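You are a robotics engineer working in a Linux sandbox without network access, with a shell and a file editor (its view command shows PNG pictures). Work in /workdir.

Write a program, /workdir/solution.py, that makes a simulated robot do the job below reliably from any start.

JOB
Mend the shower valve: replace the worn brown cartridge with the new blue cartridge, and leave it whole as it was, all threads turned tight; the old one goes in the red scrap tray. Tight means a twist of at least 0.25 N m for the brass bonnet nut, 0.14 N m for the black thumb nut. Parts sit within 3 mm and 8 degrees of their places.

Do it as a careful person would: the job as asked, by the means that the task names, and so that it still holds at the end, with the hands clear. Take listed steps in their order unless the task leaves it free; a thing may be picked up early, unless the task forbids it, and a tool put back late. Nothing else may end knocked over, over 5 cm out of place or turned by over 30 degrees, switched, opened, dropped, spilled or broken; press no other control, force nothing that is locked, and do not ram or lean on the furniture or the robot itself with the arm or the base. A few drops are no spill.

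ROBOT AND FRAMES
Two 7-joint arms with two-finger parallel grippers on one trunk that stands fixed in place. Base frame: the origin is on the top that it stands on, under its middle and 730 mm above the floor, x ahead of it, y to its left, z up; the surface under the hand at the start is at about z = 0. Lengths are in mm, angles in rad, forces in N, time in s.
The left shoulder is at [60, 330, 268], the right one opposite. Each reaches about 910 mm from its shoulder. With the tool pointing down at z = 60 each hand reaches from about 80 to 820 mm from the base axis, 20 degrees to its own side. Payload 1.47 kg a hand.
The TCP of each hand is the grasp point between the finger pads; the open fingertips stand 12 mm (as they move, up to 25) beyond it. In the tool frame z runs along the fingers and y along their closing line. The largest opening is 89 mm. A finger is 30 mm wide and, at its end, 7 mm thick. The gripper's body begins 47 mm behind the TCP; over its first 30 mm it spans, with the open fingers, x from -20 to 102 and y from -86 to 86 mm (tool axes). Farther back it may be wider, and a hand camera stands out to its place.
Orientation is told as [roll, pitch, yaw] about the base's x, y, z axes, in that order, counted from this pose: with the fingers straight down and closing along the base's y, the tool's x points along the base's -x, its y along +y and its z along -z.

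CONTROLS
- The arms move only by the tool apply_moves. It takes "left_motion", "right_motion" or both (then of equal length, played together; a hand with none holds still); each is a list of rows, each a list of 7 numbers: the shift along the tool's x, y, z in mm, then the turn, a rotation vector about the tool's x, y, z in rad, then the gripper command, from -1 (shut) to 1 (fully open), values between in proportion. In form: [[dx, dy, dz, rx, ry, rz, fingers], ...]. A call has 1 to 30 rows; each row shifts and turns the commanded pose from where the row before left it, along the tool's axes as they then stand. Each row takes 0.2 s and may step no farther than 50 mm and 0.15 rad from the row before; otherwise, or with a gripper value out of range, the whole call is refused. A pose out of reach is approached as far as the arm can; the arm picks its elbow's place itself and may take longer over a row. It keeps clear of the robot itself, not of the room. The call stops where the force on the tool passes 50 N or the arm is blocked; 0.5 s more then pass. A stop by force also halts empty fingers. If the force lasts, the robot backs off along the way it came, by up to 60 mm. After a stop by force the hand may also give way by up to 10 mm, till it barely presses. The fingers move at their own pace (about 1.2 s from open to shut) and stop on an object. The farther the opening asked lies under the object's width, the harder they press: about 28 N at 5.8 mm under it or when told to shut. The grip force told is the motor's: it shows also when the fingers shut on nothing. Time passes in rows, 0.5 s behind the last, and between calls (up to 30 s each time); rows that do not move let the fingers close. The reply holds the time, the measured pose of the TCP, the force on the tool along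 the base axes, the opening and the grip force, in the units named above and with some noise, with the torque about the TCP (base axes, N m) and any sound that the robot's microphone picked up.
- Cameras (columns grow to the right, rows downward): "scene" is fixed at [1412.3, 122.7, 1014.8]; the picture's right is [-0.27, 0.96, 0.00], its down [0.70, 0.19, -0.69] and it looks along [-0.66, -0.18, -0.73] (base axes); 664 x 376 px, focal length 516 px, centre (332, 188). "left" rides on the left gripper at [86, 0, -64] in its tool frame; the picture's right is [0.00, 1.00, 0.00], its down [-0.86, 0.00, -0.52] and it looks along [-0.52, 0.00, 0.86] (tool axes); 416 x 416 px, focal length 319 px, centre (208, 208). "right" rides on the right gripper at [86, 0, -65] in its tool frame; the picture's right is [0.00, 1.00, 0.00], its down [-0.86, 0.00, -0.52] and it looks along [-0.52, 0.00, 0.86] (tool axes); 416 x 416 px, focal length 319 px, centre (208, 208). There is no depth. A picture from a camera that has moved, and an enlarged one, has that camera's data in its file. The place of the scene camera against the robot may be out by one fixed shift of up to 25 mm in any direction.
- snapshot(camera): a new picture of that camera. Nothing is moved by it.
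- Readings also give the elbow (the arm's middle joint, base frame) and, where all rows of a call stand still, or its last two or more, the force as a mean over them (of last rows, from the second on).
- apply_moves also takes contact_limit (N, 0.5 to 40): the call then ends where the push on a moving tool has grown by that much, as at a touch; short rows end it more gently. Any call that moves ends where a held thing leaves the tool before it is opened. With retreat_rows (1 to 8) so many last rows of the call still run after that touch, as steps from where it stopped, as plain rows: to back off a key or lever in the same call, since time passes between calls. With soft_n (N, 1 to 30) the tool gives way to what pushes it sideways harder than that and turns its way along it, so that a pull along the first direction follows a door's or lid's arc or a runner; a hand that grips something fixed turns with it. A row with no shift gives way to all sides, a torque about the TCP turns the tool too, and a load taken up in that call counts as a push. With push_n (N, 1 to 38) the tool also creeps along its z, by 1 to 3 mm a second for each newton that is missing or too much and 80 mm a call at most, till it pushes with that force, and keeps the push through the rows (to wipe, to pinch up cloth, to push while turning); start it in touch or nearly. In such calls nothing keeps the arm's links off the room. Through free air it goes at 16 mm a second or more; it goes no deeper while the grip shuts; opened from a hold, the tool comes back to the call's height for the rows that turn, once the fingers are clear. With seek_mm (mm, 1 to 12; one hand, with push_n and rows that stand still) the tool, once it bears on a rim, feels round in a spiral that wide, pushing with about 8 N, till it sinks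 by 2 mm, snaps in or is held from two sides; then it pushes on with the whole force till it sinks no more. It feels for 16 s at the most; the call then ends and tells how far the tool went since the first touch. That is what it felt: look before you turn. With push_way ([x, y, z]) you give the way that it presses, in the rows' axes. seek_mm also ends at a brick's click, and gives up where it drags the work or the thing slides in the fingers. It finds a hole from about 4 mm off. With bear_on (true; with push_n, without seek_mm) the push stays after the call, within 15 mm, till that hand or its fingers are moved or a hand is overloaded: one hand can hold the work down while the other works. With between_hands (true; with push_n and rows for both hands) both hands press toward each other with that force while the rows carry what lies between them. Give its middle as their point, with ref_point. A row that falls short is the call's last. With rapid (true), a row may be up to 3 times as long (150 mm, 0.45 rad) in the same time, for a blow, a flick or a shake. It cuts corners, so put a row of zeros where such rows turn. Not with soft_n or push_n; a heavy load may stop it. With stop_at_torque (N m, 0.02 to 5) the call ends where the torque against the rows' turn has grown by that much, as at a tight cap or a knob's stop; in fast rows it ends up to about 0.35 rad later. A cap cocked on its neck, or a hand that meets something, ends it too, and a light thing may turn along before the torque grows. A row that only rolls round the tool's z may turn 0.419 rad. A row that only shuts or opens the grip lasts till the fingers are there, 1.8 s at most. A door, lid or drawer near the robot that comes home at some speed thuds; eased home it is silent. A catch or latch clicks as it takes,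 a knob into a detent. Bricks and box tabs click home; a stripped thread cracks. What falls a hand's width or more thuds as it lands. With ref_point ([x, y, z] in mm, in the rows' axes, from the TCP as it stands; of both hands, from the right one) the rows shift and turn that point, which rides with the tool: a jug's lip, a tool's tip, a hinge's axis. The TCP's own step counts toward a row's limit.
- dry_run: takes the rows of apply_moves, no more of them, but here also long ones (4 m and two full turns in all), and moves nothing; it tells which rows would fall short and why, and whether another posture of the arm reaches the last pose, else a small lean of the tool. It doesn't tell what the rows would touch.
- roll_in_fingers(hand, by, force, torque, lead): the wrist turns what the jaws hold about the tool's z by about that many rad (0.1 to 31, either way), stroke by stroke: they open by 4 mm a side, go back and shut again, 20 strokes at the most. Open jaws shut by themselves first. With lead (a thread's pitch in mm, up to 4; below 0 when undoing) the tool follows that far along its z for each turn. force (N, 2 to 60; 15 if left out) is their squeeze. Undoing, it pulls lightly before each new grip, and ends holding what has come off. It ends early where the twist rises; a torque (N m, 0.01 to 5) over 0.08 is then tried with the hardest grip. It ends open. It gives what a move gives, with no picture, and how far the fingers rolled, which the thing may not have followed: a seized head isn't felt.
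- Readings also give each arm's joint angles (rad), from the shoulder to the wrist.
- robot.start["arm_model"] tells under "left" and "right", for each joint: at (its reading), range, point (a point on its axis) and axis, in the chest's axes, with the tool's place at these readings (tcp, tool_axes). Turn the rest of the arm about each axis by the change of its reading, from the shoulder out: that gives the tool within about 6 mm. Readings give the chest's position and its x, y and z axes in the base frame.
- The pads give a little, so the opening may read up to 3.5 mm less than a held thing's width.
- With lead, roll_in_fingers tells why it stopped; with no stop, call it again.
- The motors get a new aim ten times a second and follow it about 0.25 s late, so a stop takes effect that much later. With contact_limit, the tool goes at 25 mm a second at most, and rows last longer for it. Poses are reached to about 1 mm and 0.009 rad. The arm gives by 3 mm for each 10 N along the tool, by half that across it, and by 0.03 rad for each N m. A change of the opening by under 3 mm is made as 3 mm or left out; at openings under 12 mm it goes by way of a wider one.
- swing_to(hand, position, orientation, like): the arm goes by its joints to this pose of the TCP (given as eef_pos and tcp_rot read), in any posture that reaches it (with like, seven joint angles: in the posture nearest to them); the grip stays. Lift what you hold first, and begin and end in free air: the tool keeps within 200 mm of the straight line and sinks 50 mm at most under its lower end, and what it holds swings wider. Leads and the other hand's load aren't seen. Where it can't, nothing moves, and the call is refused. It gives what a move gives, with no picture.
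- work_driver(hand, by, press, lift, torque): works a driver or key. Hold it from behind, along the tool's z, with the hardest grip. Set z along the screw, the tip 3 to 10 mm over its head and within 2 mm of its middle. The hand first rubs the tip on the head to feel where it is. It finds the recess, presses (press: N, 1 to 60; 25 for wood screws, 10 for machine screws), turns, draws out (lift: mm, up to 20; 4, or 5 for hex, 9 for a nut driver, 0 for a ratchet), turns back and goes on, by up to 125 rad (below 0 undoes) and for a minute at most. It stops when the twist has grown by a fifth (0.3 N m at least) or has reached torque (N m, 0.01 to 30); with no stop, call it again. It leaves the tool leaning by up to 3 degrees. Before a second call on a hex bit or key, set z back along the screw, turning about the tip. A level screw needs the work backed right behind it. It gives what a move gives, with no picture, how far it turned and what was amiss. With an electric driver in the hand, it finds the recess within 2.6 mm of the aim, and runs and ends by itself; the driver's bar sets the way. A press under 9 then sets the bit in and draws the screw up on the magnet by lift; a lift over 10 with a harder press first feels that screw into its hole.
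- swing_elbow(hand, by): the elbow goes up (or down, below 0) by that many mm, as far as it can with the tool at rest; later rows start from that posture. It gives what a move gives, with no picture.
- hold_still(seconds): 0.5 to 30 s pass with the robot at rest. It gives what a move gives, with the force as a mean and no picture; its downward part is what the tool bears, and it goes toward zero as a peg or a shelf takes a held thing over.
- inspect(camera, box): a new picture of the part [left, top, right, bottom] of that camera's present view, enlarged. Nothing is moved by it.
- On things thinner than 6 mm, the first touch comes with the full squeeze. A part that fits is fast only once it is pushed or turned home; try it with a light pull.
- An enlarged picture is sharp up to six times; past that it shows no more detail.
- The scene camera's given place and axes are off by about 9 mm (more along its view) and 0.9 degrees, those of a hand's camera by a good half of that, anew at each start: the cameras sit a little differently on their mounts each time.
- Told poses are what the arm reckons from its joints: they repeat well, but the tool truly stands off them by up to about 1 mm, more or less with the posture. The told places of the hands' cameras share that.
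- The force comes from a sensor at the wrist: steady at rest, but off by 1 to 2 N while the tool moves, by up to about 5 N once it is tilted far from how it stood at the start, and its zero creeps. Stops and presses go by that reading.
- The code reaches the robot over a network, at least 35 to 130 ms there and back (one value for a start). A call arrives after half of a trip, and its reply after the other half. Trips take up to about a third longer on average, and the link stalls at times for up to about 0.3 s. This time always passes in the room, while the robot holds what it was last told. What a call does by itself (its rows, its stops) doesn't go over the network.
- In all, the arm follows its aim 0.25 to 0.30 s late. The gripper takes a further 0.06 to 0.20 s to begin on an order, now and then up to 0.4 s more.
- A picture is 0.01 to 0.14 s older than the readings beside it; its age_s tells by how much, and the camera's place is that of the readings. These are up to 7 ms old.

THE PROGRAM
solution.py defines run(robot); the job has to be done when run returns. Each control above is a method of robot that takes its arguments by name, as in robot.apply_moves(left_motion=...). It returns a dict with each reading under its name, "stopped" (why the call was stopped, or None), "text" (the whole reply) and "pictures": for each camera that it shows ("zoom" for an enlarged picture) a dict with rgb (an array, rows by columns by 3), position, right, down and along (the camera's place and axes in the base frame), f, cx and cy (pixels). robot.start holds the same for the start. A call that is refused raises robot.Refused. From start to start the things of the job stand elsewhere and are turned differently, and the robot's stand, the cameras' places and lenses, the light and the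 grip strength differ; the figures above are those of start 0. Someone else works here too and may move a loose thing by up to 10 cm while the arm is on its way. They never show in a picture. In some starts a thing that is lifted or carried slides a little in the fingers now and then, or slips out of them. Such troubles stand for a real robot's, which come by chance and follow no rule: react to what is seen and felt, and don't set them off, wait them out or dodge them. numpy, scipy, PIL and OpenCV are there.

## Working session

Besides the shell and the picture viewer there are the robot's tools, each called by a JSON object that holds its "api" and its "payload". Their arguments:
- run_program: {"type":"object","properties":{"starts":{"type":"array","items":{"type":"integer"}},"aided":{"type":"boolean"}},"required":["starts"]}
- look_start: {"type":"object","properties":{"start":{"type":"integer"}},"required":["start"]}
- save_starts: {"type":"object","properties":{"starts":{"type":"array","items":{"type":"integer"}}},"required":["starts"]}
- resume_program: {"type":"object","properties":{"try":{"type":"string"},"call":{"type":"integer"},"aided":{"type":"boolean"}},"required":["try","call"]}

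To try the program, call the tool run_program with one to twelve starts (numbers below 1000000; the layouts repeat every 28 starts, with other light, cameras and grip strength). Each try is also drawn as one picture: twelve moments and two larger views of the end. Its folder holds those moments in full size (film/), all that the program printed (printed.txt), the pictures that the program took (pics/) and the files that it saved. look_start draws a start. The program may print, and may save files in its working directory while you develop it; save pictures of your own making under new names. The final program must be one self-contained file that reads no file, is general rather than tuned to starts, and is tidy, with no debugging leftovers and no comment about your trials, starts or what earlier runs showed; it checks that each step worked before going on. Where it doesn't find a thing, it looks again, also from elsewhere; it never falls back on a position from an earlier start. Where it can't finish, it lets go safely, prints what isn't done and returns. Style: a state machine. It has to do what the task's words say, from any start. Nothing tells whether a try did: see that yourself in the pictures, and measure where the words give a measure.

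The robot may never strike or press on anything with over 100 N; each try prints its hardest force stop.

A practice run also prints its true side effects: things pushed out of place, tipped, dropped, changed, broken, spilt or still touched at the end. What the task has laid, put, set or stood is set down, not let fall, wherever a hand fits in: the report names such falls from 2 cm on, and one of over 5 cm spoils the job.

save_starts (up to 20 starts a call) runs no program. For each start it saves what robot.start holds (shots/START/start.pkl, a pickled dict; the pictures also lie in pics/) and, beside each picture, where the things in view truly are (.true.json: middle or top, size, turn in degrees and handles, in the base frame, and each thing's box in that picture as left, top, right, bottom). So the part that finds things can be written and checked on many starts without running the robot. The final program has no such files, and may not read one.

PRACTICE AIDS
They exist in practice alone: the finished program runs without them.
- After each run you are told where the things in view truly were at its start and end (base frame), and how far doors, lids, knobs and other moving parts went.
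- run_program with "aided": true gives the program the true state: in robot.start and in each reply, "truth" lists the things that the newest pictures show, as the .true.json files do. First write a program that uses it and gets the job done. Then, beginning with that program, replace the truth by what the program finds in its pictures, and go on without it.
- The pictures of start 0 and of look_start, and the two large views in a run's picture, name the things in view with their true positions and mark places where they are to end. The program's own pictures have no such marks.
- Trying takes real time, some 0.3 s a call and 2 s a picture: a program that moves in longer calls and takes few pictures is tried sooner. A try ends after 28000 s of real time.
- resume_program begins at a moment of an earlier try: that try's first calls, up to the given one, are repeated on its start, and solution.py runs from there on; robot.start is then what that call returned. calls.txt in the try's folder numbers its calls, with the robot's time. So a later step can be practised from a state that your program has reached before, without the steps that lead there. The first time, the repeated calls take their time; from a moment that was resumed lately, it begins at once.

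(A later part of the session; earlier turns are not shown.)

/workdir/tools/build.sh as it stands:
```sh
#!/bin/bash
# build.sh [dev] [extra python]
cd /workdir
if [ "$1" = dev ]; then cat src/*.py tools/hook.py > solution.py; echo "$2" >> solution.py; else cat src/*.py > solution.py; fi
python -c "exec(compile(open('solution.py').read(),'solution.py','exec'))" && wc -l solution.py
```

{"api": "run_program", "payload": {"starts": [7,2,6], "aided": true}}

```text
start 7: the program ran to its end; ended at 297 s after 77 calls; force stops 0; side effects: valve nut is still touched; picture: runs/028_start7/film.png
truly, at the start (base frame, mm): new blue cartridge middle [593.0, 118.0, 60.0], turned 57.0 degrees; white shower knob middle [523.0, -106.0, 155.0], turned 45.0 degrees; nickel cover plate middle [523.0, -106.0, 127.0], turned 45.0 degrees; black thumb nut middle [481.0, -148.0, 128.0], turned 45.0 degrees; black thumb nut middle [566.0, -64.0, 128.0], turned 45.0 degrees; red scrap tray top [813.0, 28.0, 16.0], turned 45.0 degrees; leaflet middle [340.0, 77.0, 133.0], turned 45.0 degrees; shower valve middle [523.0, -106.0, 74.0], turned 45.0 degrees; shower valve board middle [559.0, -141.0, 12.0], turned 45.0 degrees
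truly, at the end (base frame, mm): new blue cartridge middle [593.0, 118.0, 60.0], turned 57.0 degrees; white shower knob middle [382.0, -239.0, 29.0], turned 75.0 degrees; brass bonnet nut middle [523.0, -106.0, 101.0], turned 45.0 degrees; nickel cover plate middle [523.0, -106.0, 127.0], turned 45.0 degrees; black thumb nut middle [481.0, -148.0, 150.0], turned 117.0 degrees; black thumb nut middle [565.0, -64.0, 128.0], turned 45.0 degrees; worn brown cartridge middle [523.0, -106.0, 107.0], turned 45.0 degrees; red scrap tray top [813.0, 28.0, 16.0], turned 45.0 degrees; shower valve middle [523.0, -106.0, 74.0], turned 45.0 degrees; shower valve board middle [559.0, -141.0, 12.0], turned 45.0 degrees; leaflet middle [340.0, 77.0, 133.0], turned 45.0 degrees; red scrap tray middle [813.0, 28.0, 27.0], turned 45.0 degrees
-3/290
  stroke_and_pull black thumb nut -> True cpu0.0
    #77 t297 apply3c [480.9, -147.3, 172.5] [0.002, -0.003, -0.724] F [-0.2, 0.0, 0.0] gap 23.0 J 0.2 0.0 0.2 2.2 -0.0 0.9 -2.0 E -2/292
== park [black thumb nut] call 77 t297 wall649
                                                                                                    
                                                                                                    
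                                                                                                    
                                                                                                    
                                                                                                    
                                                                                                    
                                                                                                    
                                                                                                    
                                                                                                    
                                                                                                    
                                                                                                    
                                                                                                    
                                                                                                    
                                                                                                    
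                                                                                                    
                                                                                                    
                                                                                                    
                                                                                                    
                                                                                                    
                                                                                                    
                                                                                                    
                                                                                                    

END calls 77 t 297.3 wall 649 cpu 10

start 2: the program ran to its end; ended at 291 s after 71 calls; force stops 0; side effects: valve nut is still touched; picture: runs/028_start2/film.png
truly, at the start (base frame, mm): new blue cartridge middle [462.0, -19.0, 60.0], turned -159.0 degrees; white shower knob middle [523.0, -106.0, 155.0], turned 45.0 degrees; nickel cover plate middle [523.0, -106.0, 127.0], turned 45.0 degrees; black thumb nut middle [481.0, -148.0, 128.0], turned 45.0 degrees; black thumb nut middle [566.0, -64.0, 128.0], turned 45.0 degrees; red scrap tray top [708.0, 125.0, 16.0], turned 133.0 degrees; shower valve middle [523.0, -106.0, 74.0], turned 45.0 degrees; leaflet middle [342.0, 78.0, 133.0], turned 45.0 degrees; shower valve board middle [559.0, -141.0, 12.0], turned 45.0 degrees
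truly, at the end (base frame, mm): new blue cartridge middle [462.0, -19.0, 60.0], turned -159.0 degrees; white shower knob middle [379.0, -241.0, 29.0], turned 75.0 degrees; brass bonnet nut middle [523.0, -106.0, 101.0], turned 45.0 degrees; nickel cover plate middle [523.0, -106.0, 127.0], turned 45.0 degrees; black thumb nut middle [481.0, -149.0, 150.0], turned 135.0 degrees; black thumb nut middle [566.0, -64.0, 128.0], turned 45.0 degrees; worn brown cartridge middle [523.0, -106.0, 107.0], turned 45.0 degrees; red scrap tray top [708.0, 125.0, 16.0], turned 133.0 degrees; shower valve middle [523.0, -106.0, 74.0], turned 45.0 degrees; shower valve board middle [559.0, -141.0, 12.0], turned 45.0 degrees; leaflet middle [342.0, 78.0, 133.0], turned 45.0 degrees; red scrap tray middle [708.0, 125.0, 27.0], turned 133.0 degrees
 -3/290
  stroke_and_pull black thumb nut -> True cpu0.0
    #71 t291 apply3c [481.0, -148.5, 172.5] [-0.002, 0.004, -0.723] F [0.1, 0.5, 0.0] gap 24.8 J 0.2 0.0 0.2 2.2 -0.0 0.9 -2.0 E -2/291
== park [black thumb nut] call 71 t291 wall608
                                                                                                    
                                                                                                    
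                                                                                                    
                                                                                                    
                                                                                                    
                                                                                                    
                                                                                                    
                                                                                                    
                                                                                                    
                                                                                                    
                                                                                                    
                                                                                                    
                                                                                                    
                                                                                                    
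                                                                                                    
                                                                                                    
                                                                                                    
                                                                                                    
                                                                                                    
                                                                                                    
                                                                                                    
                                                                                                    

END calls 71 t 291.3 wall 608 cpu 11

start 6: the program ran to its end; ended at 297 s after 75 calls; force stops 0; side effects: valve nut is still touched; picture: runs/028_start6/film.png
truly, at the start (base frame, mm): new blue cartridge middle [650.0, 97.0, 60.0], turned 46.0 degrees; white shower knob middle [594.0, -106.0, 155.0], turned 45.0 degrees; nickel cover plate middle [594.0, -106.0, 127.0], turned 45.0 degrees; black thumb nut middle [552.0, -148.0, 128.0], turned 45.0 degrees; black thumb nut middle [636.0, -64.0, 128.0], turned 45.0 degrees; red scrap tray top [884.0, 28.0, 16.0], turned 45.0 degrees; leaflet middle [400.0, 93.0, 133.0], turned 47.0 degrees; shower valve middle [594.0, -106.0, 74.0], turned 45.0 degrees
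truly, at the end (base frame, mm): new blue cartridge middle [650.0, 97.0, 60.0], turned 46.0 degrees; white shower knob middle [453.0, -240.0, 29.0], turned 81.0 degrees; brass bonnet nut middle [594.0, -106.0, 101.0], turned 45.0 degrees; nickel cover plate middle [594.0, -106.0, 127.0], turned 45.0 degrees; black thumb nut middle [552.0, -149.0, 151.0], turned 136.0 degrees; black thumb nut middle [636.0, -64.0, 128.0], turned 45.0 degrees; worn brown cartridge middle [594.0, -106.0, 107.0], turned 45.0 degrees; red scrap tray top [884.0, 28.0, 16.0], turned 45.0 degrees; shower valve middle [594.0, -106.0, 74.0], turned 45.0 degrees; shower valve board middle [629.0, -141.0, 12.0], turned 45.0 degrees; leaflet middle [400.0, 93.0, 133.0], turned 47.0 degrees; light bulb middle [-14.0, 622.0, 202.0], turned 135.0 degrees; red scrap tray middle [884.0, 28.0, 27.0], turned 45.0 degrees
5/271
  stroke_and_pull black thumb nut -> True cpu0.0
    #75 t297 apply4c [551.7, -147.9, 174.0] [0.002, 0.002, -0.763] F [0.2, -0.2, 0.0] gap 24.8 J -0.0 0.2 0.4 1.9 -0.1 1.0 -1.9 E -23/272
== park [black thumb nut] call 75 t297 wall562
                                                                                                    
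                                                                                                    
                                                                                                    
                                                                                                    
                                                                                                    
                                                                                                    
                                                                                                    
                                                                                                    
                                                                                                    
                                                                                                    
                                                                                                    
                                                                                                    
                                                                                                    
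                                                                                                    
                                                                                                    
                                                                                                    
                                                                                                    
                                                                                                    
                                                                                                    
                                                                                                    
                                                                                                    
                                                                                                    

END calls 75 t 297.3 wall 562 cpu 11
```

```bash
cd /workdir; for s in 7 6; do grep -E "^ +#" runs/028_start$s/printed.txt | sed -E 's/ F \[[^]]*\]//; s/  +/ /g' | cut -c1-150 | awk 'NR<=22 || NR%4==0' | cut -d' ' -f2-7,11-30; echo; done
```

```text
#1 t5 apply0 [458.4, -243.2, 303.1] gap 88.9 J 1.6 -0.6 -1.0 2.0 -0.5 1.5 -2.5 E -158/252
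#2 t6 apply2 [458.3, -243.1, 380.1] gap 88.9 J 1.6 -0.6 -1.0 1.8 -0.5 1.6 -2.5 E -139/263
#3 t10 apply21 [509.9, -232.0, 390.3] gap 88.9 J 1.1 -0.1 -0.9 1.6 -0.0 1.6 0.0 E -11/295
#4 t12 swing0 [509.9, -232.5, 389.4] gap 88.9 J 0.2 -0.0 -0.0 1.6 -0.0 1.6 0.0 E 0/295
#5 t17 apply20 [379.4, -88.2, 400.0] gap 88.9 J 0.6 -0.2 0.1 1.8 0.0 1.6 -2.4 E 4/297
#7 t19 apply4 [520.3, -108.8, 370.4] gap 88.9 J 0.5 0.1 -0.0 1.5 0.0 1.5 -2.4 E 1/284
#9 t22 apply12 [519.8, -108.8, 370.1] gap 88.9 J 0.5 0.1 -0.1 1.5 0.0 1.5 -0.8 E 2/284
#11 t25 apply12 [520.0, -109.2, 370.3] gap 88.9 J 0.6 0.1 -0.1 1.5 0.0 1.5 0.8 E 3/284
#13 t28 apply12 [519.7, -108.7, 369.8] gap 88.9 J 0.6 0.1 -0.2 1.5 0.0 1.5 2.3 E 5/284
#15 t31 apply9 [532.5, -103.9, 216.3] gap 88.9 J 0.6 0.2 -0.1 1.8 0.0 1.1 1.2 E 5/278
#17 t34 apply12 [529.2, -88.2, 229.7] gap 88.9 J 0.5 0.2 -0.1 1.8 0.0 1.1 -0.3 E 2/278
#18 t35 apply1 [529.0, -90.8, 228.6] gap 88.9 J 0.5 0.2 -0.1 1.8 0.0 1.1 -0.3 E 3/278
#20 t38 apply12 [514.4, -104.2, 215.8] gap 88.9 J 0.4 0.1 0.1 1.9 -0.0 1.1 -1.9 E -2/283
#22 t42 apply6 [566.8, 133.4, 187.9] gap 88.9 J 0.7 0.9 0.2 0.8 -0.1 1.4 -1.8 E -12/141
#23 t43 apply1 [566.4, 133.6, 186.6] gap 88.9 J 0.7 0.9 0.2 0.9 -0.1 1.4 -1.8 E -12/145
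#25 t47 apply16 [591.6, 125.1, 190.5] gap 88.9 J 0.8 0.6 -0.2 1.3 0.1 0.9 -0.1 E 17/204
#26 t48 apply1 [589.8, 127.1, 191.6] gap 88.9 J 0.8 0.6 -0.2 1.3 0.1 0.9 -0.1 E 17/203
#28 t52 apply20 [595.7, 91.3, 187.5] gap 88.9 J 0.9 0.9 -0.6 0.9 0.4 1.4 2.2 E 39/145
#30 t58 apply7 [550.6, -122.9, 245.7] gap 88.9 J 0.9 0.2 -0.6 1.7 0.1 1.2 1.1 E 32/275
#31 t59 apply1 [550.5, -122.4, 243.0] gap 88.9 J 0.9 0.2 -0.6 1.7 0.1 1.2 1.1 E 32/274
#34 t61 apply1 [550.5, -122.3, 243.3] gap 58.9 J 0.9 0.2 -0.6 1.7 0.1 1.2 1.1 E 32/274
#35 t63 apply3 [523.1, -104.1, 202.4] gap 58.9 J 1.0 0.2 -0.6 1.9 0.1 1.1 1.1 E 28/278
#37 t67 apply1 [522.8, -104.5, 167.2] gap 44.1 J 1.0 0.2 -0.6 2.0 0.2 1.0 1.1 E 34/273
#50 t85 apply1 [383.4, -237.8, 41.9] gap 59.3 J 1.0 -0.1 -0.8 2.7 -0.1 0.4 0.6 E -12/295
#56 t91 apply1 [550.5, -124.1, 243.6] gap 40.2 J 0.9 0.2 -0.6 1.7 0.1 1.2 1.1 E 32/275
#60 t160 roll_0 [480.7, -147.7, 153.9] gap 37.1 J 0.4 0.1 0.0 2.2 -0.0 0.9 -2.6 E -1/290 fingers rolled: -14.312 strokes: 6
#64 t226 apply1 [481.1, -147.8, 156.1] gap 32.4 J 0.2 0.0 0.2 2.2 -0.0 0.9 -2.6 E -2/290
#68 t276 apply1 [480.9, -148.1, 156.4] gap 32.4 J 0.2 0.1 0.2 2.2 -0.0 0.9 -2.0 E -3/290
#72 t287 apply1 [480.8, -147.6, 156.5] gap 23.0 J 0.3 0.1 0.1 2.2 -0.0 0.9 2.0 E -2/290
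#76 t296 apply1 [480.5, -147.3, 160.8] gap 23.0 J 0.2 0.0 0.2 2.2 -0.0 0.9 -2.0 E -3/290

#1 t4 apply0 [328.2, -627.5, 333.9] gap 88.7 J -0.9 -0.3 0.1 2.0 0.0 1.4 2.3 E 5/297
#2 t5 apply2 [328.4, -627.4, 380.4] gap 88.7 J -0.9 -0.2 0.1 1.9 0.0 1.5 2.3 E 5/297
#3 t9 apply17 [368.2, -672.2, 390.2] gap 88.7 J -0.7 -0.0 -0.1 1.6 0.0 1.6 0.0 E -1/295
#4 t10 swing0 [368.1, -671.9, 390.2] gap 88.7 J -0.7 -0.0 -0.1 1.6 0.0 1.6 0.0 E -1/295
#5 t16 apply28 [376.4, -88.6, 397.2] gap 88.7 J 0.3 -0.2 0.3 1.8 0.1 1.6 -2.4 E 21/296
#6 t17 apply1 [379.4, -89.9, 400.0] gap 88.7 J 0.3 -0.2 0.3 1.8 0.1 1.6 -2.4 E 20/296
#8 t19 apply5 [595.1, -110.8, 370.6] gap 88.7 J 0.3 0.4 0.2 1.1 -0.1 1.6 -2.3 E -11/246
#9 t20 apply1 [595.9, -109.5, 369.6] gap 88.7 J 0.3 0.4 0.2 1.1 -0.1 1.6 -2.3 E -11/246
#11 t23 apply12 [595.7, -109.6, 370.0] gap 88.7 J 0.4 0.4 -0.0 1.1 0.0 1.6 -0.8 E 0/246
#13 t26 apply12 [596.2, -109.1, 369.7] gap 88.7 J 0.5 0.4 -0.2 1.1 0.1 1.6 0.7 E 12/246
#15 t29 apply12 [596.2, -109.5, 369.8] gap 88.7 J 0.6 0.4 -0.4 1.1 0.2 1.7 2.3 E 24/244
#17 t32 apply9 [605.1, -112.3, 229.4] gap 88.7 J 0.6 0.4 -0.2 1.5 0.1 1.2 1.1 E 17/249
#19 t35 apply12 [606.8, -89.8, 241.6] gap 88.7 J 0.4 0.4 0.0 1.4 -0.0 1.3 -0.4 E -2/244
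#21 t38 apply12 [584.7, -99.6, 228.8] gap 88.7 J 0.2 0.4 0.2 1.6 -0.1 1.2 -1.9 E -14/258
#23 t42 apply5 [585.6, 91.3, 191.1] gap 88.7 J 0.5 0.6 0.3 1.5 -0.2 0.9 -1.7 E -29/223
#25 t46 apply14 [645.6, 95.3, 204.5] gap 88.7 J 0.7 0.7 -0.1 1.1 0.0 1.0 -0.0 E 5/181
#26 t47 apply1 [643.5, 95.7, 205.3] gap 88.7 J 0.7 0.7 -0.1 1.1 0.0 1.0 -0.0 E 4/183
#28 t50 apply14 [629.1, 37.8, 193.3] gap 88.7 J 0.9 0.6 -0.4 1.5 0.3 0.9 1.7 E 43/217
#30 t56 apply6 [621.1, -130.1, 256.9] gap 88.7 J 0.6 0.4 -0.4 1.4 0.2 1.3 1.0 E 31/244
#31 t57 apply1 [622.9, -130.7, 256.6] gap 88.7 J 0.6 0.5 -0.4 1.4 0.2 1.3 1.0 E 31/241
#34 t59 apply1 [622.9, -130.7, 256.5] gap 58.8 J 0.6 0.5 -0.4 1.4 0.2 1.3 1.0 E 31/241
#35 t60 apply4 [594.4, -105.6, 204.1] gap 58.8 J 0.7 0.4 -0.4 1.6 0.2 1.2 1.1 E 31/249
#37 t64 apply1 [594.3, -105.6, 167.7] gap 44.0 J 0.7 0.5 -0.4 1.7 0.2 1.1 1.1 E 37/243
#49 t81 apply1 [453.1, -239.7, 41.0] gap 58.8 J 0.7 0.2 -0.4 2.5 0.1 0.5 0.4 E 20/281
#55 t88 apply5 [550.6, -148.2, 171.8] gap 40.0 J 0.7 0.2 -0.4 1.9 0.1 1.0 1.1 E 22/272
#59 t167 roll_0 [550.7, -147.9, 154.4] gap 37.2 J 0.0 0.3 0.4 1.9 -0.1 1.0 -2.6 E -24/268 fingers rolled: -16.424 strokes: 7
#63 t232 apply1 [551.2, -147.9, 155.2] gap 32.5 J -0.1 0.3 0.5 1.9 -0.2 1.0 -2.8 E -32/268
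#67 t281 apply1 [551.2, -148.1, 156.2] gap 32.5 J 0.2 0.3 0.2 1.9 -0.0 0.9 0.0 E -10/271
#71 t294 apply1 [550.6, -148.1, 157.4] gap 24.8 J -0.0 0.3 0.4 1.9 -0.1 1.0 -1.9 E -25/270
#75 t297 apply4c [551.7, -147.9, 174.0] gap 24.8 J -0.0 0.2 0.4 1.9 -0.1 1.0 -1.9 E -23/272
```

```bash
cd /workdir; tools/build.sh dev "DEV.update(tmax=2600, quiet=True)"
```

```text
2140 solution.py
```

{"api": "run_program", "payload": {"starts": [28,29,30,34,35,36,37,38,39,40,41,42]}}

```text
start 28: the program ran to its end; ended at 1458 s after 445 calls; force stops 0; side effects: none; picture: runs/029_start28/film.png
truly, at the start (base frame, mm): new blue cartridge middle [602.0, 57.0, 60.0], turned 79.0 degrees; white shower knob middle [523.0, -106.0, 155.0], turned 45.0 degrees; nickel cover plate middle [523.0, -106.0, 127.0], turned 45.0 degrees; black thumb nut middle [481.0, -148.0, 128.0], turned 45.0 degrees; black thumb nut middle [566.0, -64.0, 128.0], turned 45.0 degrees; red scrap tray top [813.0, 28.0, 16.0], turned 45.0 degrees; leaflet middle [350.0, 67.0, 133.0], turned 46.0 degrees; shower valve middle [523.0, -106.0, 74.0], turned 45.0 degrees; shower valve board middle [559.0, -141.0, 12.0], turned 45.0 degrees
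truly, at the end (base frame, mm): new blue cartridge middle [524.0, -106.0, 107.0], turned 79.0 degrees; white shower knob middle [524.0, -106.0, 155.0], turned 76.0 degrees; nickel cover plate middle [524.0, -106.0, 127.0], turned 44.0 degrees; black thumb nut middle [481.0, -149.0, 128.0], turned -24.0 degrees; black thumb nut middle [566.0, -64.0, 128.0], turned 23.0 degrees; worn brown cartridge middle [827.0, 29.0, 30.0], turned 165.0 degrees; red scrap tray top [813.0, 28.0, 16.0], turned 45.0 degrees; shower valve middle [524.0, -106.0, 74.0], turned 45.0 degrees; shower valve board middle [559.0, -141.0, 12.0], turned 45.0 degrees; leaflet middle [350.0, 67.0, 133.0], turned 46.0 degrees; red scrap tray middle [813.0, 28.0, 27.0], turned 45.0 degrees
  fit (v56) (P[ 523.36 -106.35  138.58] tilt0.0@0 yaw45.2 0.79)
== finish [] call 444 t1456 wall3325
    #445 t1458 apply4 [542.5, -131.7, 330.7] [-0.002, 0.001, 2.349] F [0.7, -0.4, -0.1] gap 0.0 J 0.3 0.1 0.1 1.6 -0.0 1.4 1.2 E -3/282
                                                                                                    
                                                                                                    
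                                                                                                    
                                                                                                    
                                                                                                    
                                                                                                    
                                                                                                    
                                                                                                    
                                                                                                    
                                                                                                    
                                                                                                    
                                                                                                    
                                                                                                    
                                                                                                    
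                                                                                                    
                                                                                                    
                                                                                                    
                                                                                                    
                                                                                                    
                                                                                                    
                                                                                                    
                                                                                                    

END calls 445 t 1458.0 wall 3328 cpu 44

start 29: the program ran to its end; ended at 1417 s after 411 calls; force stops 0; side effects: none; picture: runs/029_start29/film.png
truly, at the start (base frame, mm): new blue cartridge middle [605.0, 111.0, 60.0], turned 90.0 degrees; white shower knob middle [523.0, -106.0, 155.0], turned 45.0 degrees; nickel cover plate middle [523.0, -106.0, 127.0], turned 45.0 degrees; black thumb nut middle [481.0, -148.0, 128.0], turned 45.0 degrees; black thumb nut middle [566.0, -64.0, 128.0], turned 45.0 degrees; red scrap tray top [813.0, 28.0, 16.0], turned 45.0 degrees; leaflet middle [326.0, 86.0, 133.0], turned 44.0 degrees; shower valve middle [523.0, -106.0, 74.0], turned 45.0 degrees; shower valve board middle [559.0, -141.0, 12.0], turned 45.0 degrees
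truly, at the end (base frame, mm): new blue cartridge middle [523.0, -106.0, 107.0], turned 90.0 degrees; white shower knob middle [523.0, -106.0, 155.0], turned 75.0 degrees; nickel cover plate middle [523.0, -106.0, 127.0], turned 44.0 degrees; black thumb nut middle [481.0, -148.0, 128.0], turned -24.0 degrees; black thumb nut middle [566.0, -63.0, 128.0], turned -37.0 degrees; worn brown cartridge middle [822.0, 31.0, 30.0], turned 165.0 degrees; red scrap tray top [813.0, 28.0, 16.0], turned 45.0 degrees; shower valve middle [523.0, -106.0, 74.0], turned 45.0 degrees; shower valve board middle [559.0, -141.0, 12.0], turned 45.0 degrees; leaflet middle [326.0, 86.0, 133.0], turned 44.0 degrees; red scrap tray middle [813.0, 28.0, 27.0], turned 45.0 degrees
    fit (v49) (P[ 522.94 -105.67  138.73] tilt0.0@0 yaw44.0 0.79)
== finish [] call 410 t1415 wall3294
    #411 t1417 apply4 [547.0, -122.2, 330.4] [-0.003, 0.002, 2.36] F [-0.5, 1.2, 0.4] gap 0.0 J 0.3 0.2 0.1 1.5 -0.0 1.4 1.2 E -4/279
                                                                                                    
                                                                                                    
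                                                                                                    
                                                                                                    
                                                                                                    
                                                                                                    
                                                                                                    
                                                                                                    
                                                                                                    
                                                                                                    
                                                                                                    
                                                                                                    
                                                                                                    
                                                                                                    
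                                                                                                    
                                                                                                    
                                                                                                    
                                                                                                    
                                                                                                    
                                                                                                    
                                                                                                    
                                                                                                    

END calls 411 t 1417.2 wall 3296 cpu 24

start 30: the program ran to its end; ended at 1388 s after 410 calls; force stops 0; side effects: none; picture: runs/029_start30/film.png
truly, at the start (base frame, mm): new blue cartridge middle [462.0, -19.0, 60.0], turned -159.0 degrees; white shower knob middle [523.0, -106.0, 155.0], turned 45.0 degrees; nickel cover plate middle [523.0, -106.0, 127.0], turned 45.0 degrees; black thumb nut middle [481.0, -148.0, 128.0], turned 45.0 degrees; black thumb nut middle [566.0, -64.0, 128.0], turned 45.0 degrees; red scrap tray top [708.0, 125.0, 16.0], turned 133.0 degrees; leaflet middle [342.0, 78.0, 133.0], turned 45.0 degrees; shower valve middle [523.0, -106.0, 74.0], turned 45.0 degrees; shower valve board middle [559.0, -141.0, 12.0], turned 45.0 degrees
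truly, at the end (base frame, mm): new blue cartridge middle [524.0, -105.0, 107.0], turned -159.0 degrees; white shower knob middle [524.0, -105.0, 155.0], turned 62.0 degrees; nickel cover plate middle [524.0, -105.0, 127.0], turned 44.0 degrees; black thumb nut middle [481.0, -148.0, 128.0], turned -24.0 degrees; black thumb nut middle [566.0, -63.0, 128.0], turned -36.0 degrees; worn brown cartridge middle [713.0, 123.0, 30.0], turned -178.0 degrees; red scrap tray top [708.0, 125.0, 16.0], turned 133.0 degrees; shower valve middle [524.0, -105.0, 74.0], turned 45.0 degrees; shower valve board middle [559.0, -141.0, 12.0], turned 45.0 degrees; leaflet middle [342.0, 78.0, 133.0], turned 45.0 degrees; red scrap tray middle [708.0, 125.0, 27.0], turned 133.0 degrees
 fit (v49) (P[ 523.92 -105.2   138.88] tilt0.0@0 yaw44.8 0.82)
== finish [] call 409 t1386 wall3252
    #410 t1388 apply4 [547.7, -133.5, 329.1] [-0.002, -0.005, 2.358] F [1.7, -1.5, -0.1] gap 0.0 J 0.3 0.2 0.1 1.6 -0.0 1.4 1.2 E -3/280
                                                                                                    
                                                                                                    
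                                                                                                    
                                                                                                    
                                                                                                    
                                                                                                    
                                                                                                    
                                                                                                    
                                                                                                    
                                                                                                    
                                                                                                    
                                                                                                    
                                                                                                    
                                                                                                    
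                                                                                                    
                                                                                                    
                                                                                                    
                                                                                                    
                                                                                                    
                                                                                                    
                                                                                                    
                                                                                                    

END calls 410 t 1387.8 wall 3255 cpu 24

start 34: the program ran to its end; ended at 1522 s after 460 calls; force stops 0; side effects: none; picture: runs/029_start34/film.png
truly, at the start (base frame, mm): new blue cartridge middle [650.0, 97.0, 60.0], turned 46.0 degrees; white shower knob middle [594.0, -106.0, 155.0], turned 45.0 degrees; nickel cover plate middle [594.0, -106.0, 127.0], turned 45.0 degrees; black thumb nut middle [552.0, -148.0, 128.0], turned 45.0 degrees; black thumb nut middle [636.0, -64.0, 128.0], turned 45.0 degrees; red scrap tray top [884.0, 28.0, 16.0], turned 45.0 degrees; leaflet middle [400.0, 93.0, 133.0], turned 47.0 degrees; shower valve middle [594.0, -106.0, 74.0], turned 45.0 degrees; shower valve board middle [629.0, -141.0, 12.0], turned 45.0 degrees
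truly, at the end (base frame, mm): new blue cartridge middle [594.0, -106.0, 107.0], turned 46.0 degrees; white shower knob middle [594.0, -106.0, 156.0], turned 75.0 degrees; nickel cover plate middle [594.0, -106.0, 127.0], turned -135.0 degrees; black thumb nut middle [552.0, -149.0, 128.0], turned -23.0 degrees; black thumb nut middle [636.0, -64.0, 128.0], turned -23.0 degrees; worn brown cartridge middle [875.0, 26.0, 30.0], turned 96.0 degrees; red scrap tray top [884.0, 28.0, 16.0], turned 45.0 degrees; shower valve middle [594.0, -106.0, 74.0], turned 45.0 degrees; shower valve board middle [629.0, -141.0, 12.0], turned 45.0 degrees; leaflet middle [400.0, 93.0, 133.0], turned 47.0 degrees; red scrap tray middle [884.0, 28.0, 27.0], turned 45.0 degrees
0.68)
    fit (v58) (P[ 594.11 -106.4   138.77] tilt0.0@0 yaw45.4 0.72)
== finish [] call 459 t1520 wall3474
    #460 t1522 apply4 [616.0, -125.3, 329.4] [0.0, 0.0, 2.366] F [0.7, 0.1, 0.0] gap 0.0 J 0.4 0.4 -0.0 1.2 0.0 1.5 1.1 E 1/244
                                                                                                    
                                                                                                    
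                                                                                                    
                                                                                                    
                                                                                                    
                                                                                                    
                                                                                                    
                                                                                                    
                                                                                                    
                                                                                                    
                                                                                                    
                                                                                                    
                                                                                                    
                                                                                                    
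                                                                                                    
                                                                                                    
                                                                                                    
                                                                                                    
                                                                                                    
                                                                                                    
                                                                                                    
                                                                                                    

END calls 460 t 1522.4 wall 3476 cpu 56

start 35: the program ran to its end; ended at 2036 s after 456 calls; force stops 0; side effects: none; picture: runs/029_start35/film.png
truly, at the start (base frame, mm): new blue cartridge middle [593.0, 118.0, 60.0], turned 57.0 degrees; white shower knob middle [523.0, -106.0, 155.0], turned 45.0 degrees; nickel cover plate middle [523.0, -106.0, 127.0], turned 45.0 degrees; black thumb nut middle [481.0, -148.0, 128.0], turned 45.0 degrees; black thumb nut middle [566.0, -64.0, 128.0], turned 45.0 degrees; red scrap tray top [813.0, 28.0, 16.0], turned 45.0 degrees; leaflet middle [340.0, 77.0, 133.0], turned 45.0 degrees; shower valve middle [523.0, -106.0, 74.0], turned 45.0 degrees; shower valve board middle [559.0, -141.0, 12.0], turned 45.0 degrees
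truly, at the end (base frame, mm): new blue cartridge middle [523.0, -106.0, 107.0], turned 57.0 degrees; white shower knob middle [380.0, -242.0, 29.0], turned 75.0 degrees; brass bonnet nut middle [523.0, -106.0, 101.0], turned -34.0 degrees; nickel cover plate middle [525.0, -109.0, 136.0], turned 42.0 degrees; black thumb nut middle [451.0, -286.0, 19.0], turned -19.0 degrees; black thumb nut middle [621.0, -200.0, 19.0], turned 22.0 degrees; worn brown cartridge middle [818.0, 29.0, 30.0], turned 165.0 degrees; red scrap tray top [813.0, 28.0, 16.0], turned 45.0 degrees; shower valve middle [523.0, -106.0, 74.0], turned 45.0 degrees; shower valve board middle [559.0, -141.0, 12.0], turned 45.0 degrees; red scrap tray middle [813.0, 28.0, 27.0], turned 45.0 degrees; leaflet middle [340.0, 77.0, 133.0], turned 45.0 degrees
over plate
Not done: fit on, black thumb nut
Not done: fit on, black thumb nut
Not done: fit on, knob
    #456 t2036 apply1 [602.7, -185.1, 339.7] [0.0, 0.005, 2.349] F [-0.6, 0.4, 0.5] gap 88.3 J 0.3 0.3 0.0 1.3 -0.0 1.5 1.1 E -1/264
                                                                                                    
                                                                                                    
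                                                                                                    
                                                                                                    
                                                                                                    
                                                                                                    
                                                                                                    
                                                                                                    
                                                                                                    
                                                                                                    
                                                                                                    
                                                                                                    
                                                                                                    
                                                                                                    
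                                                                                                    
                                                                                                    
                                                                                                    
                                                                                                    
                                                                                                    
                                                                                                    
                                                                                                    
                                                                                                    

END calls 456 t 2036.2 wall 4870 cpu 1629

start 36: the program ran to its end; ended at 1657 s after 516 calls; force stops 0; side effects: none; picture: runs/029_start36/film.png
truly, at the start (base frame, mm): new blue cartridge middle [557.0, 95.0, 33.0], turned -152.0 degrees; white shower knob middle [594.0, -106.0, 155.0], turned 45.0 degrees; brass bonnet nut middle [594.0, -106.0, 101.0], turned 45.0 degrees; nickel cover plate middle [594.0, -106.0, 127.0], turned 45.0 degrees; black thumb nut middle [552.0, -148.0, 128.0], turned 45.0 degrees; black thumb nut middle [636.0, -64.0, 128.0], turned 45.0 degrees; red scrap tray top [884.0, 28.0, 16.0], turned 45.0 degrees; leaflet middle [393.0, 93.0, 133.0], turned 45.0 degrees; shower valve middle [594.0, -106.0, 74.0], turned 45.0 degrees; shower valve board middle [629.0, -141.0, 12.0], turned 45.0 degrees
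truly, at the end (base frame, mm): new blue cartridge middle [594.0, -106.0, 107.0], turned 120.0 degrees; white shower knob middle [594.0, -106.0, 155.0], turned 76.0 degrees; brass bonnet nut middle [594.0, -106.0, 101.0], turned -37.0 degrees; nickel cover plate middle [594.0, -106.0, 127.0], turned -135.0 degrees; black thumb nut middle [551.0, -148.0, 128.0], turned -33.0 degrees; black thumb nut middle [636.0, -63.0, 128.0], turned -10.0 degrees; worn brown cartridge middle [897.0, 6.0, 30.0], turned -56.0 degrees; red scrap tray top [884.0, 28.0, 16.0], turned 45.0 degrees; shower valve middle [594.0, -106.0, 74.0], turned 45.0 degrees; shower valve board middle [629.0, -141.0, 12.0], turned 45.0 degrees; leaflet middle [393.0, 93.0, 133.0], turned 45.0 degrees; light bulb middle [-14.0, 622.0, 202.0], turned 135.0 degrees; radio tuning knob middle [56.0, 760.0, 206.0], turned to 0.0 degrees (shut 0.0, open 270.0); red scrap tray middle [884.0, 28.0, 27.0], turned 45.0 degrees
truly, parts that move: radio tuning knob turns from 0 (shut) to 270 (open) degrees: 0 at the start, 0 to 0 on the way, 0 at the end
  fit (v75) (P[ 593.48 -105.    138.7 ] tilt0.0@0 yaw45.1 0.76)
== finish [] call 515 t1655 wall3673
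    #516 t1657 apply4 [613.3, -125.9, 329.7] [-0.007, -0.007, 2.361] F [-0.3, -0.7, 0.4] gap 0.0 J 0.3 0.4 0.0 1.2 0.0 1.5 1.1 E -0/246
                                                                                                    
                                                                                                    
                                                                                                    
                                                                                                    
                                                                                                    
                                                                                                    
                                                                                                    
                                                                                                    
                                                                                                    
                                                                                                    
                                                                                                    
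                                                                                                    
                                                                                                    
                                                                                                    
                                                                                                    
                                                                                                    
                                                                                                    
                                                                                                    
                                                                                                    
                                                                                                    
                                                                                                    
                                                                                                    

END calls 516 t 1657.1 wall 3676 cpu 73

start 37: the program ran to its end; ended at 1436 s after 425 calls; force stops 0; side effects: none; picture: runs/029_start37/film.png
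truly, at the start (base frame, mm): new blue cartridge middle [650.0, 70.0, 60.0], turned -47.0 degrees; white shower knob middle [594.0, -106.0, 155.0], turned 45.0 degrees; nickel cover plate middle [594.0, -106.0, 127.0], turned 45.0 degrees; black thumb nut middle [552.0, -148.0, 128.0], turned 45.0 degrees; black thumb nut middle [636.0, -64.0, 128.0], turned 45.0 degrees; red scrap tray top [884.0, 28.0, 16.0], turned 45.0 degrees; leaflet middle [383.0, 108.0, 133.0], turned 41.0 degrees; shower valve middle [594.0, -106.0, 74.0], turned 45.0 degrees; shower valve board middle [629.0, -141.0, 12.0], turned 45.0 degrees
truly, at the end (base frame, mm): new blue cartridge middle [594.0, -106.0, 107.0], turned -51.0 degrees; white shower knob middle [595.0, -106.0, 155.0], turned 75.0 degrees; nickel cover plate middle [594.0, -106.0, 127.0], turned 44.0 degrees; black thumb nut middle [552.0, -149.0, 128.0], turned -17.0 degrees; black thumb nut middle [637.0, -64.0, 128.0], turned -23.0 degrees; worn brown cartridge middle [899.0, -4.0, 30.0], turned -44.0 degrees; red scrap tray top [884.0, 28.0, 16.0], turned 45.0 degrees; shower valve middle [594.0, -106.0, 74.0], turned 45.0 degrees; shower valve board middle [629.0, -141.0, 12.0], turned 45.0 degrees; light bulb middle [-14.0, 622.0, 202.0], turned 135.0 degrees; radio tuning knob middle [56.0, 760.0, 206.0], turned to 0.0 degrees (shut 0.0, open 270.0); leaflet middle [383.0, 108.0, 133.0], turned 41.0 degrees; red scrap tray middle [884.0, 28.0, 27.0], turned 45.0 degrees
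truly, parts that move: radio tuning knob turns from 0 (shut) to 270 (open) degrees: 0 at the start, 0 to 0 on the way, 0 at the end
57)
    fit (v50) (P[ 593.62 -106.01  138.71] tilt0.0@0 yaw44.5 0.73)
== finish [] call 424 t1434 wall3395
    #425 t1436 apply4 [613.6, -136.4, 329.0] [0.0, 0.002, 2.36] F [2.1, -0.4, 0.4] gap 0.0 J 0.3 0.4 -0.0 1.2 0.0 1.5 1.1 E 1/248
                                                                                                    
                                                                                                    
                                                                                                    
                                                                                                    
                                                                                                    
                                                                                                    
                                                                                                    
                                                                                                    
                                                                                                    
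                                                                                                    
                                                                                                    
                                                                                                    
                                                                                                    
                                                                                                    
                                                                                                    
                                                                                                    
                                                                                                    
                                                                                                    
                                                                                                    
                                                                                                    
                                                                                                    
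                                                                                                    

END calls 425 t 1436.2 wall 3397 cpu 30

start 38: the program ran to its end; ended at 953 s after 314 calls; force stops 0; side effects: none; picture: runs/029_start38/film.png
truly, at the start (base frame, mm): new blue cartridge middle [622.0, 161.0, 33.0], turned -130.0 degrees; white shower knob middle [594.0, -106.0, 155.0], turned 45.0 degrees; nickel cover plate middle [594.0, -106.0, 127.0], turned 45.0 degrees; black thumb nut middle [552.0, -148.0, 128.0], turned 45.0 degrees; black thumb nut middle [636.0, -64.0, 128.0], turned 45.0 degrees; red scrap tray top [884.0, 28.0, 16.0], turned 45.0 degrees; leaflet middle [394.0, 90.0, 133.0], turned 46.0 degrees; shower valve middle [594.0, -106.0, 74.0], turned 45.0 degrees; shower valve board middle [629.0, -141.0, 12.0], turned 45.0 degrees
truly, at the end (base frame, mm): new blue cartridge middle [622.0, 161.0, 33.0], turned -130.0 degrees; white shower knob middle [453.0, -238.0, 29.0], turned 75.0 degrees; brass bonnet nut middle [693.0, -196.0, 25.0], turned -166.0 degrees; nickel cover plate middle [453.0, -380.0, 21.0], turned 75.0 degrees; black thumb nut middle [525.0, -281.0, 19.0], turned -17.0 degrees; black thumb nut middle [396.0, -183.0, 19.0], turned -38.0 degrees; worn brown cartridge middle [866.0, 19.0, 30.0], turned 99.0 degrees; red scrap tray top [884.0, 28.0, 16.0], turned 45.0 degrees; leaflet middle [394.0, 90.0, 133.0], turned 46.0 degrees; shower valve middle [593.0, -107.0, 74.0], turned 45.0 degrees; light bulb middle [-14.0, 622.0, 202.0], turned 135.0 degrees; radio tuning knob middle [56.0, 760.0, 206.0], turned to 0.0 degrees (shut 0.0, open 270.0); shower valve board middle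 [629.0, -141.0, 12.0], turned 45.0 degrees; red scrap tray middle [884.0, 28.0, 27.0], turned 45.0 degrees
truly, parts that move: radio tuning knob turns from 0 (shut) to 270 (open) degrees: 0 at the start, 0 to 0 on the way, 0 at the end
 cover plate
Not done: fit on, black thumb nut
Not done: fit on, black thumb nut
Not done: fit on, knob
    #314 t953 apply7 [604.1, 117.2, 329.2] [-0.246, -0.089, 1.95] F [0.5, -0.5, 1.1] gap 88.8 J 0.7 0.7 0.0 0.9 -0.0 1.3 1.9 E -3/193
                                                                                                    
                                                                                                    
                                                                                                    
                                                                                                    
                                                                                                    
                                                                                                    
                                                                                                    
                                                                                                    
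                                                                                                    
                                                                                                    
                                                                                                    
                                                                                                    
                                                                                                    
                                                                                                    
                                                                                                    
                                                                                                    
                                                                                                    
                                                                                                    
                                                                                                    
                                                                                                    
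                                                                                                    
                                                                                                    

END calls 314 t 952.7 wall 2005 cpu 66

start 39: the program ran to its end; ended at 1398 s after 413 calls; force stops 0; side effects: none; picture: runs/029_start39/film.png
truly, at the start (base frame, mm): new blue cartridge middle [566.0, 63.0, 60.0], turned -51.0 degrees; white shower knob middle [523.0, -106.0, 155.0], turned 45.0 degrees; nickel cover plate middle [523.0, -106.0, 127.0], turned 45.0 degrees; black thumb nut middle [481.0, -148.0, 128.0], turned 45.0 degrees; black thumb nut middle [566.0, -64.0, 128.0], turned 45.0 degrees; red scrap tray top [813.0, 28.0, 16.0], turned 45.0 degrees; leaflet middle [349.0, 71.0, 133.0], turned 47.0 degrees; shower valve middle [523.0, -106.0, 74.0], turned 45.0 degrees; shower valve board middle [559.0, -141.0, 12.0], turned 45.0 degrees
truly, at the end (base frame, mm): new blue cartridge middle [524.0, -106.0, 107.0], turned -52.0 degrees; white shower knob middle [524.0, -106.0, 155.0], turned 75.0 degrees; nickel cover plate middle [524.0, -106.0, 127.0], turned 44.0 degrees; black thumb nut middle [481.0, -148.0, 128.0], turned -24.0 degrees; black thumb nut middle [566.0, -64.0, 128.0], turned 23.0 degrees; worn brown cartridge middle [830.0, 29.0, 30.0], turned 163.0 degrees; red scrap tray top [813.0, 28.0, 16.0], turned 45.0 degrees; shower valve middle [524.0, -106.0, 74.0], turned 45.0 degrees; shower valve board middle [559.0, -141.0, 12.0], turned 45.0 degrees; leaflet middle [349.0, 71.0, 133.0], turned 47.0 degrees; red scrap tray middle [813.0, 28.0, 27.0], turned 45.0 degrees
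   fit (v49) (P[ 524.08 -105.9   139.24] tilt0.0@0 yaw44.6 0.71)
== finish [] call 412 t1396 wall3281
    #413 t1398 apply4 [537.6, -129.0, 330.0] [0.0, -0.004, 2.348] F [-0.2, -0.3, -0.1] gap 0.0 J 0.3 0.1 0.1 1.6 -0.0 1.4 1.2 E -3/283
                                                                                                    
                                                                                                    
                                                                                                    
                                                                                                    
                                                                                                    
                                                                                                    
                                                                                                    
                                                                                                    
                                                                                                    
                                                                                                    
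                                                                                                    
                                                                                                    
                                                                                                    
                                                                                                    
                                                                                                    
                                                                                                    
                                                                                                    
                                                                                                    
                                                                                                    
                                                                                                    
                                                                                                    
                                                                                                    

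END calls 413 t 1398.4 wall 3284 cpu 23

start 40: the program ran to its end; ended at 1420 s after 430 calls; force stops 0; side effects: none; picture: runs/029_start40/film.png
truly, at the start (base frame, mm): new blue cartridge middle [583.0, 45.0, 60.0], turned 25.0 degrees; white shower knob middle [523.0, -106.0, 155.0], turned 45.0 degrees; brass bonnet nut middle [523.0, -106.0, 101.0], turned 45.0 degrees; nickel cover plate middle [523.0, -106.0, 127.0], turned 45.0 degrees; black thumb nut middle [481.0, -148.0, 128.0], turned 45.0 degrees; black thumb nut middle [566.0, -64.0, 128.0], turned 45.0 degrees; red scrap tray top [813.0, 28.0, 16.0], turned 45.0 degrees; leaflet middle [328.0, 91.0, 133.0], turned 44.0 degrees; shower valve middle [523.0, -106.0, 74.0], turned 45.0 degrees; shower valve board middle [559.0, -141.0, 12.0], turned 45.0 degrees
truly, at the end (base frame, mm): new blue cartridge middle [524.0, -106.0, 107.0], turned 25.0 degrees; white shower knob middle [524.0, -106.0, 155.0], turned 76.0 degrees; brass bonnet nut middle [524.0, -106.0, 101.0], turned -38.0 degrees; nickel cover plate middle [524.0, -106.0, 127.0], turned 44.0 degrees; black thumb nut middle [481.0, -149.0, 128.0], turned -29.0 degrees; black thumb nut middle [566.0, -64.0, 128.0], turned -35.0 degrees; worn brown cartridge middle [815.0, 33.0, 30.0], turned 165.0 degrees; red scrap tray top [813.0, 28.0, 16.0], turned 45.0 degrees; shower valve middle [524.0, -106.0, 74.0], turned 45.0 degrees; shower valve board middle [559.0, -141.0, 12.0], turned 45.0 degrees; leaflet middle [328.0, 91.0, 133.0], turned 44.0 degrees; red scrap tray middle [813.0, 28.0, 27.0], turned 45.0 degrees
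   fit (v49) (P[ 523.32 -106.96  139.02] tilt0.0@0 yaw44.3 0.68)
== finish [] call 429 t1418 wall3320
    #430 t1420 apply4 [546.7, -131.5, 329.6] [-0.002, 0.002, 2.358] F [-0.9, 0.6, 0.9] gap 0.0 J 0.3 0.2 0.1 1.6 -0.0 1.4 1.2 E -3/281
                                                                                                    
                                                                                                    
                                                                                                    
                                                                                                    
                                                                                                    
                                                                                                    
                                                                                                    
                                                                                                    
                                                                                                    
                                                                                                    
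                                                                                                    
                                                                                                    
                                                                                                    
                                                                                                    
                                                                                                    
                                                                                                    
                                                                                                    
                                                                                                    
                                                                                                    
                                                                                                    
                                                                                                    
                                                                                                    

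END calls 430 t 1419.9 wall 3322 cpu 24

start 41: the program ran to its end; ended at 1519 s after 467 calls; force stops 0; side effects: none; picture: runs/029_start41/film.png
truly, at the start (base frame, mm): new blue cartridge middle [561.0, 228.0, 41.0], turned -30.0 degrees; white shower knob middle [523.0, -35.0, 155.0], turned 45.0 degrees; nickel cover plate middle [523.0, -35.0, 127.0], turned 45.0 degrees; black thumb nut middle [481.0, -78.0, 128.0], turned 45.0 degrees; black thumb nut middle [566.0, 7.0, 128.0], turned 45.0 degrees; red scrap tray top [813.0, 99.0, 16.0], turned 45.0 degrees; leaflet middle [345.0, 149.0, 133.0], turned 45.0 degrees; shower valve middle [523.0, -35.0, 74.0], turned 45.0 degrees; shower valve board middle [559.0, -71.0, 12.0], turned 45.0 degrees
truly, at the end (base frame, mm): new blue cartridge middle [523.0, -35.0, 107.0], turned -11.0 degrees; white shower knob middle [524.0, -35.0, 155.0], turned 75.0 degrees; nickel cover plate middle [523.0, -35.0, 127.0], turned 44.0 degrees; black thumb nut middle [481.0, -78.0, 128.0], turned -39.0 degrees; black thumb nut middle [566.0, 7.0, 128.0], turned 22.0 degrees; worn brown cartridge middle [823.0, 87.0, 30.0], turned 154.0 degrees; red scrap tray top [813.0, 99.0, 16.0], turned 45.0 degrees; shower valve middle [523.0, -35.0, 74.0], turned 45.0 degrees; shower valve board middle [559.0, -71.0, 12.0], turned 45.0 degrees; leaflet middle [345.0, 149.0, 133.0], turned 45.0 degrees; red scrap tray middle [813.0, 99.0, 27.0], turned 45.0 degrees

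    fit (v63) (P[523.32 -35.95 138.56] tilt0.0@0 yaw45.0 0.79)
== finish [] call 466 t1517 wall3406
    #467 t1519 apply4 [547.2, -55.6, 330.4] [0.003, -0.002, 2.356] F [-0.7, -0.4, -0.2] gap 0.0 J 0.5 0.3 0.1 1.4 -0.0 1.5 1.3 E -4/265
                                                                                                    
                                                                                                    
                                                                                                    
                                                                                                    
                                                                                                    
                                                                                                    
                                                                                                    
                                                                                                    
                                                                                                    
                                                                                                    
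                                                                                                    
                                                                                                    
                                                                                                    
                                                                                                    
                                                                                                    
                                                                                                    
                                                                                                    
                                                                                                    
                                                                                                    
                                                                                                    
                                                                                                    
                                                                                                    

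END calls 467 t 1519.0 wall 3409 cpu 51

start 42: the program ran to its end; ended at 1461 s after 420 calls; force stops 0; side effects: none; picture: runs/029_start42/film.png
truly, at the start (base frame, mm): new blue cartridge middle [523.0, 33.0, 60.0], turned 147.0 degrees; white shower knob middle [523.0, -106.0, 155.0], turned 45.0 degrees; nickel cover plate middle [523.0, -106.0, 127.0], turned 45.0 degrees; black thumb nut middle [481.0, -148.0, 128.0], turned 45.0 degrees; black thumb nut middle [566.0, -64.0, 128.0], turned 45.0 degrees; red scrap tray top [813.0, 28.0, 16.0], turned 45.0 degrees; leaflet middle [340.0, 77.0, 133.0], turned 45.0 degrees; shower valve middle [523.0, -106.0, 74.0], turned 45.0 degrees; shower valve board middle [559.0, -141.0, 12.0], turned 45.0 degrees
truly, at the end (base frame, mm): new blue cartridge middle [523.0, -106.0, 107.0], turned 147.0 degrees; white shower knob middle [523.0, -106.0, 155.0], turned 45.0 degrees; nickel cover plate middle [523.0, -106.0, 127.0], turned -134.0 degrees; black thumb nut middle [481.0, -148.0, 128.0], turned 128.0 degrees; black thumb nut middle [565.0, -63.0, 128.0], turned 112.0 degrees; worn brown cartridge middle [811.0, 38.0, 30.0], turned -24.0 degrees; red scrap tray top [813.0, 28.0, 16.0], turned 45.0 degrees; shower valve middle [523.0, -106.0, 74.0], turned 45.0 degrees; shower valve board middle [559.0, -141.0, 12.0], turned 45.0 degrees; leaflet middle [340.0, 77.0, 133.0], turned 45.0 degrees
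  fit (v49) (P[ 523.1  -105.5   138.79] tilt0.0@0 yaw-134.4 0.58)
== finish [] call 419 t1458 wall3425
    #420 t1461 apply4 [509.0, -94.8, 329.8] [0.004, 0.0, -0.805] F [-0.3, 0.6, -0.3] gap 0.0 J 0.2 0.1 0.3 1.6 -0.0 1.4 -1.8 E -6/287
                                                                                                    
                                                                                                    
                                                                                                    
                                                                                                    
                                                                                                    
                                                                                                    
                                                                                                    
                                                                                                    
                                                                                                    
                                                                                                    
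                                                                                                    
                                                                                                    
                                                                                                    
                                                                                                    
                                                                                                    
                                                                                                    
                                                                                                    
                                                                                                    
                                                                                                    
                                                                                                    
                                                                                                    
                                                                                                    

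END calls 420 t 1460.6 wall 3428 cpu 45
```

```bash
cd /workdir; for s in 28 29 30 34 35 36 37 38 39 40 41 42; do echo "--- $s"; grep -E "^(survey|take_off|pick_up|turn_upright|put_aside|park|scrap|check_tray|fit_on|check_seat|back_off|give_up|postpone),|Traceback|crack|leant|thud" runs/029_start$s/printed.txt | sed -E 's/  +/ /g' | cut -c1-200 | uniq -c | sed 's/^ *1 //' ; done
```

```text
--- 28
fit_on, cover plate: it slipped out of the fingers
--- 29
--- 30
--- 34
park, cover plate: it slipped out of the fingers
--- 35
check_seat, cover plate: the valve is not to be made out
      9 take_off, cover plate: the valve is not to be made out
--- 36
park, black thumb nut: it slipped out of the fingers
park, cover plate: it slipped out of the fingers
fit_on, new cartridge: it slipped out of the fingers
--- 37
--- 38
take_off, brass bonnet nut: it slipped out of the fingers
     10 turn_upright, new cartridge: the hand cannot get at it
--- 39
--- 40
--- 41
pick_up, black thumb nut: the fingers shut to 0 mm, not on it
--- 42
```

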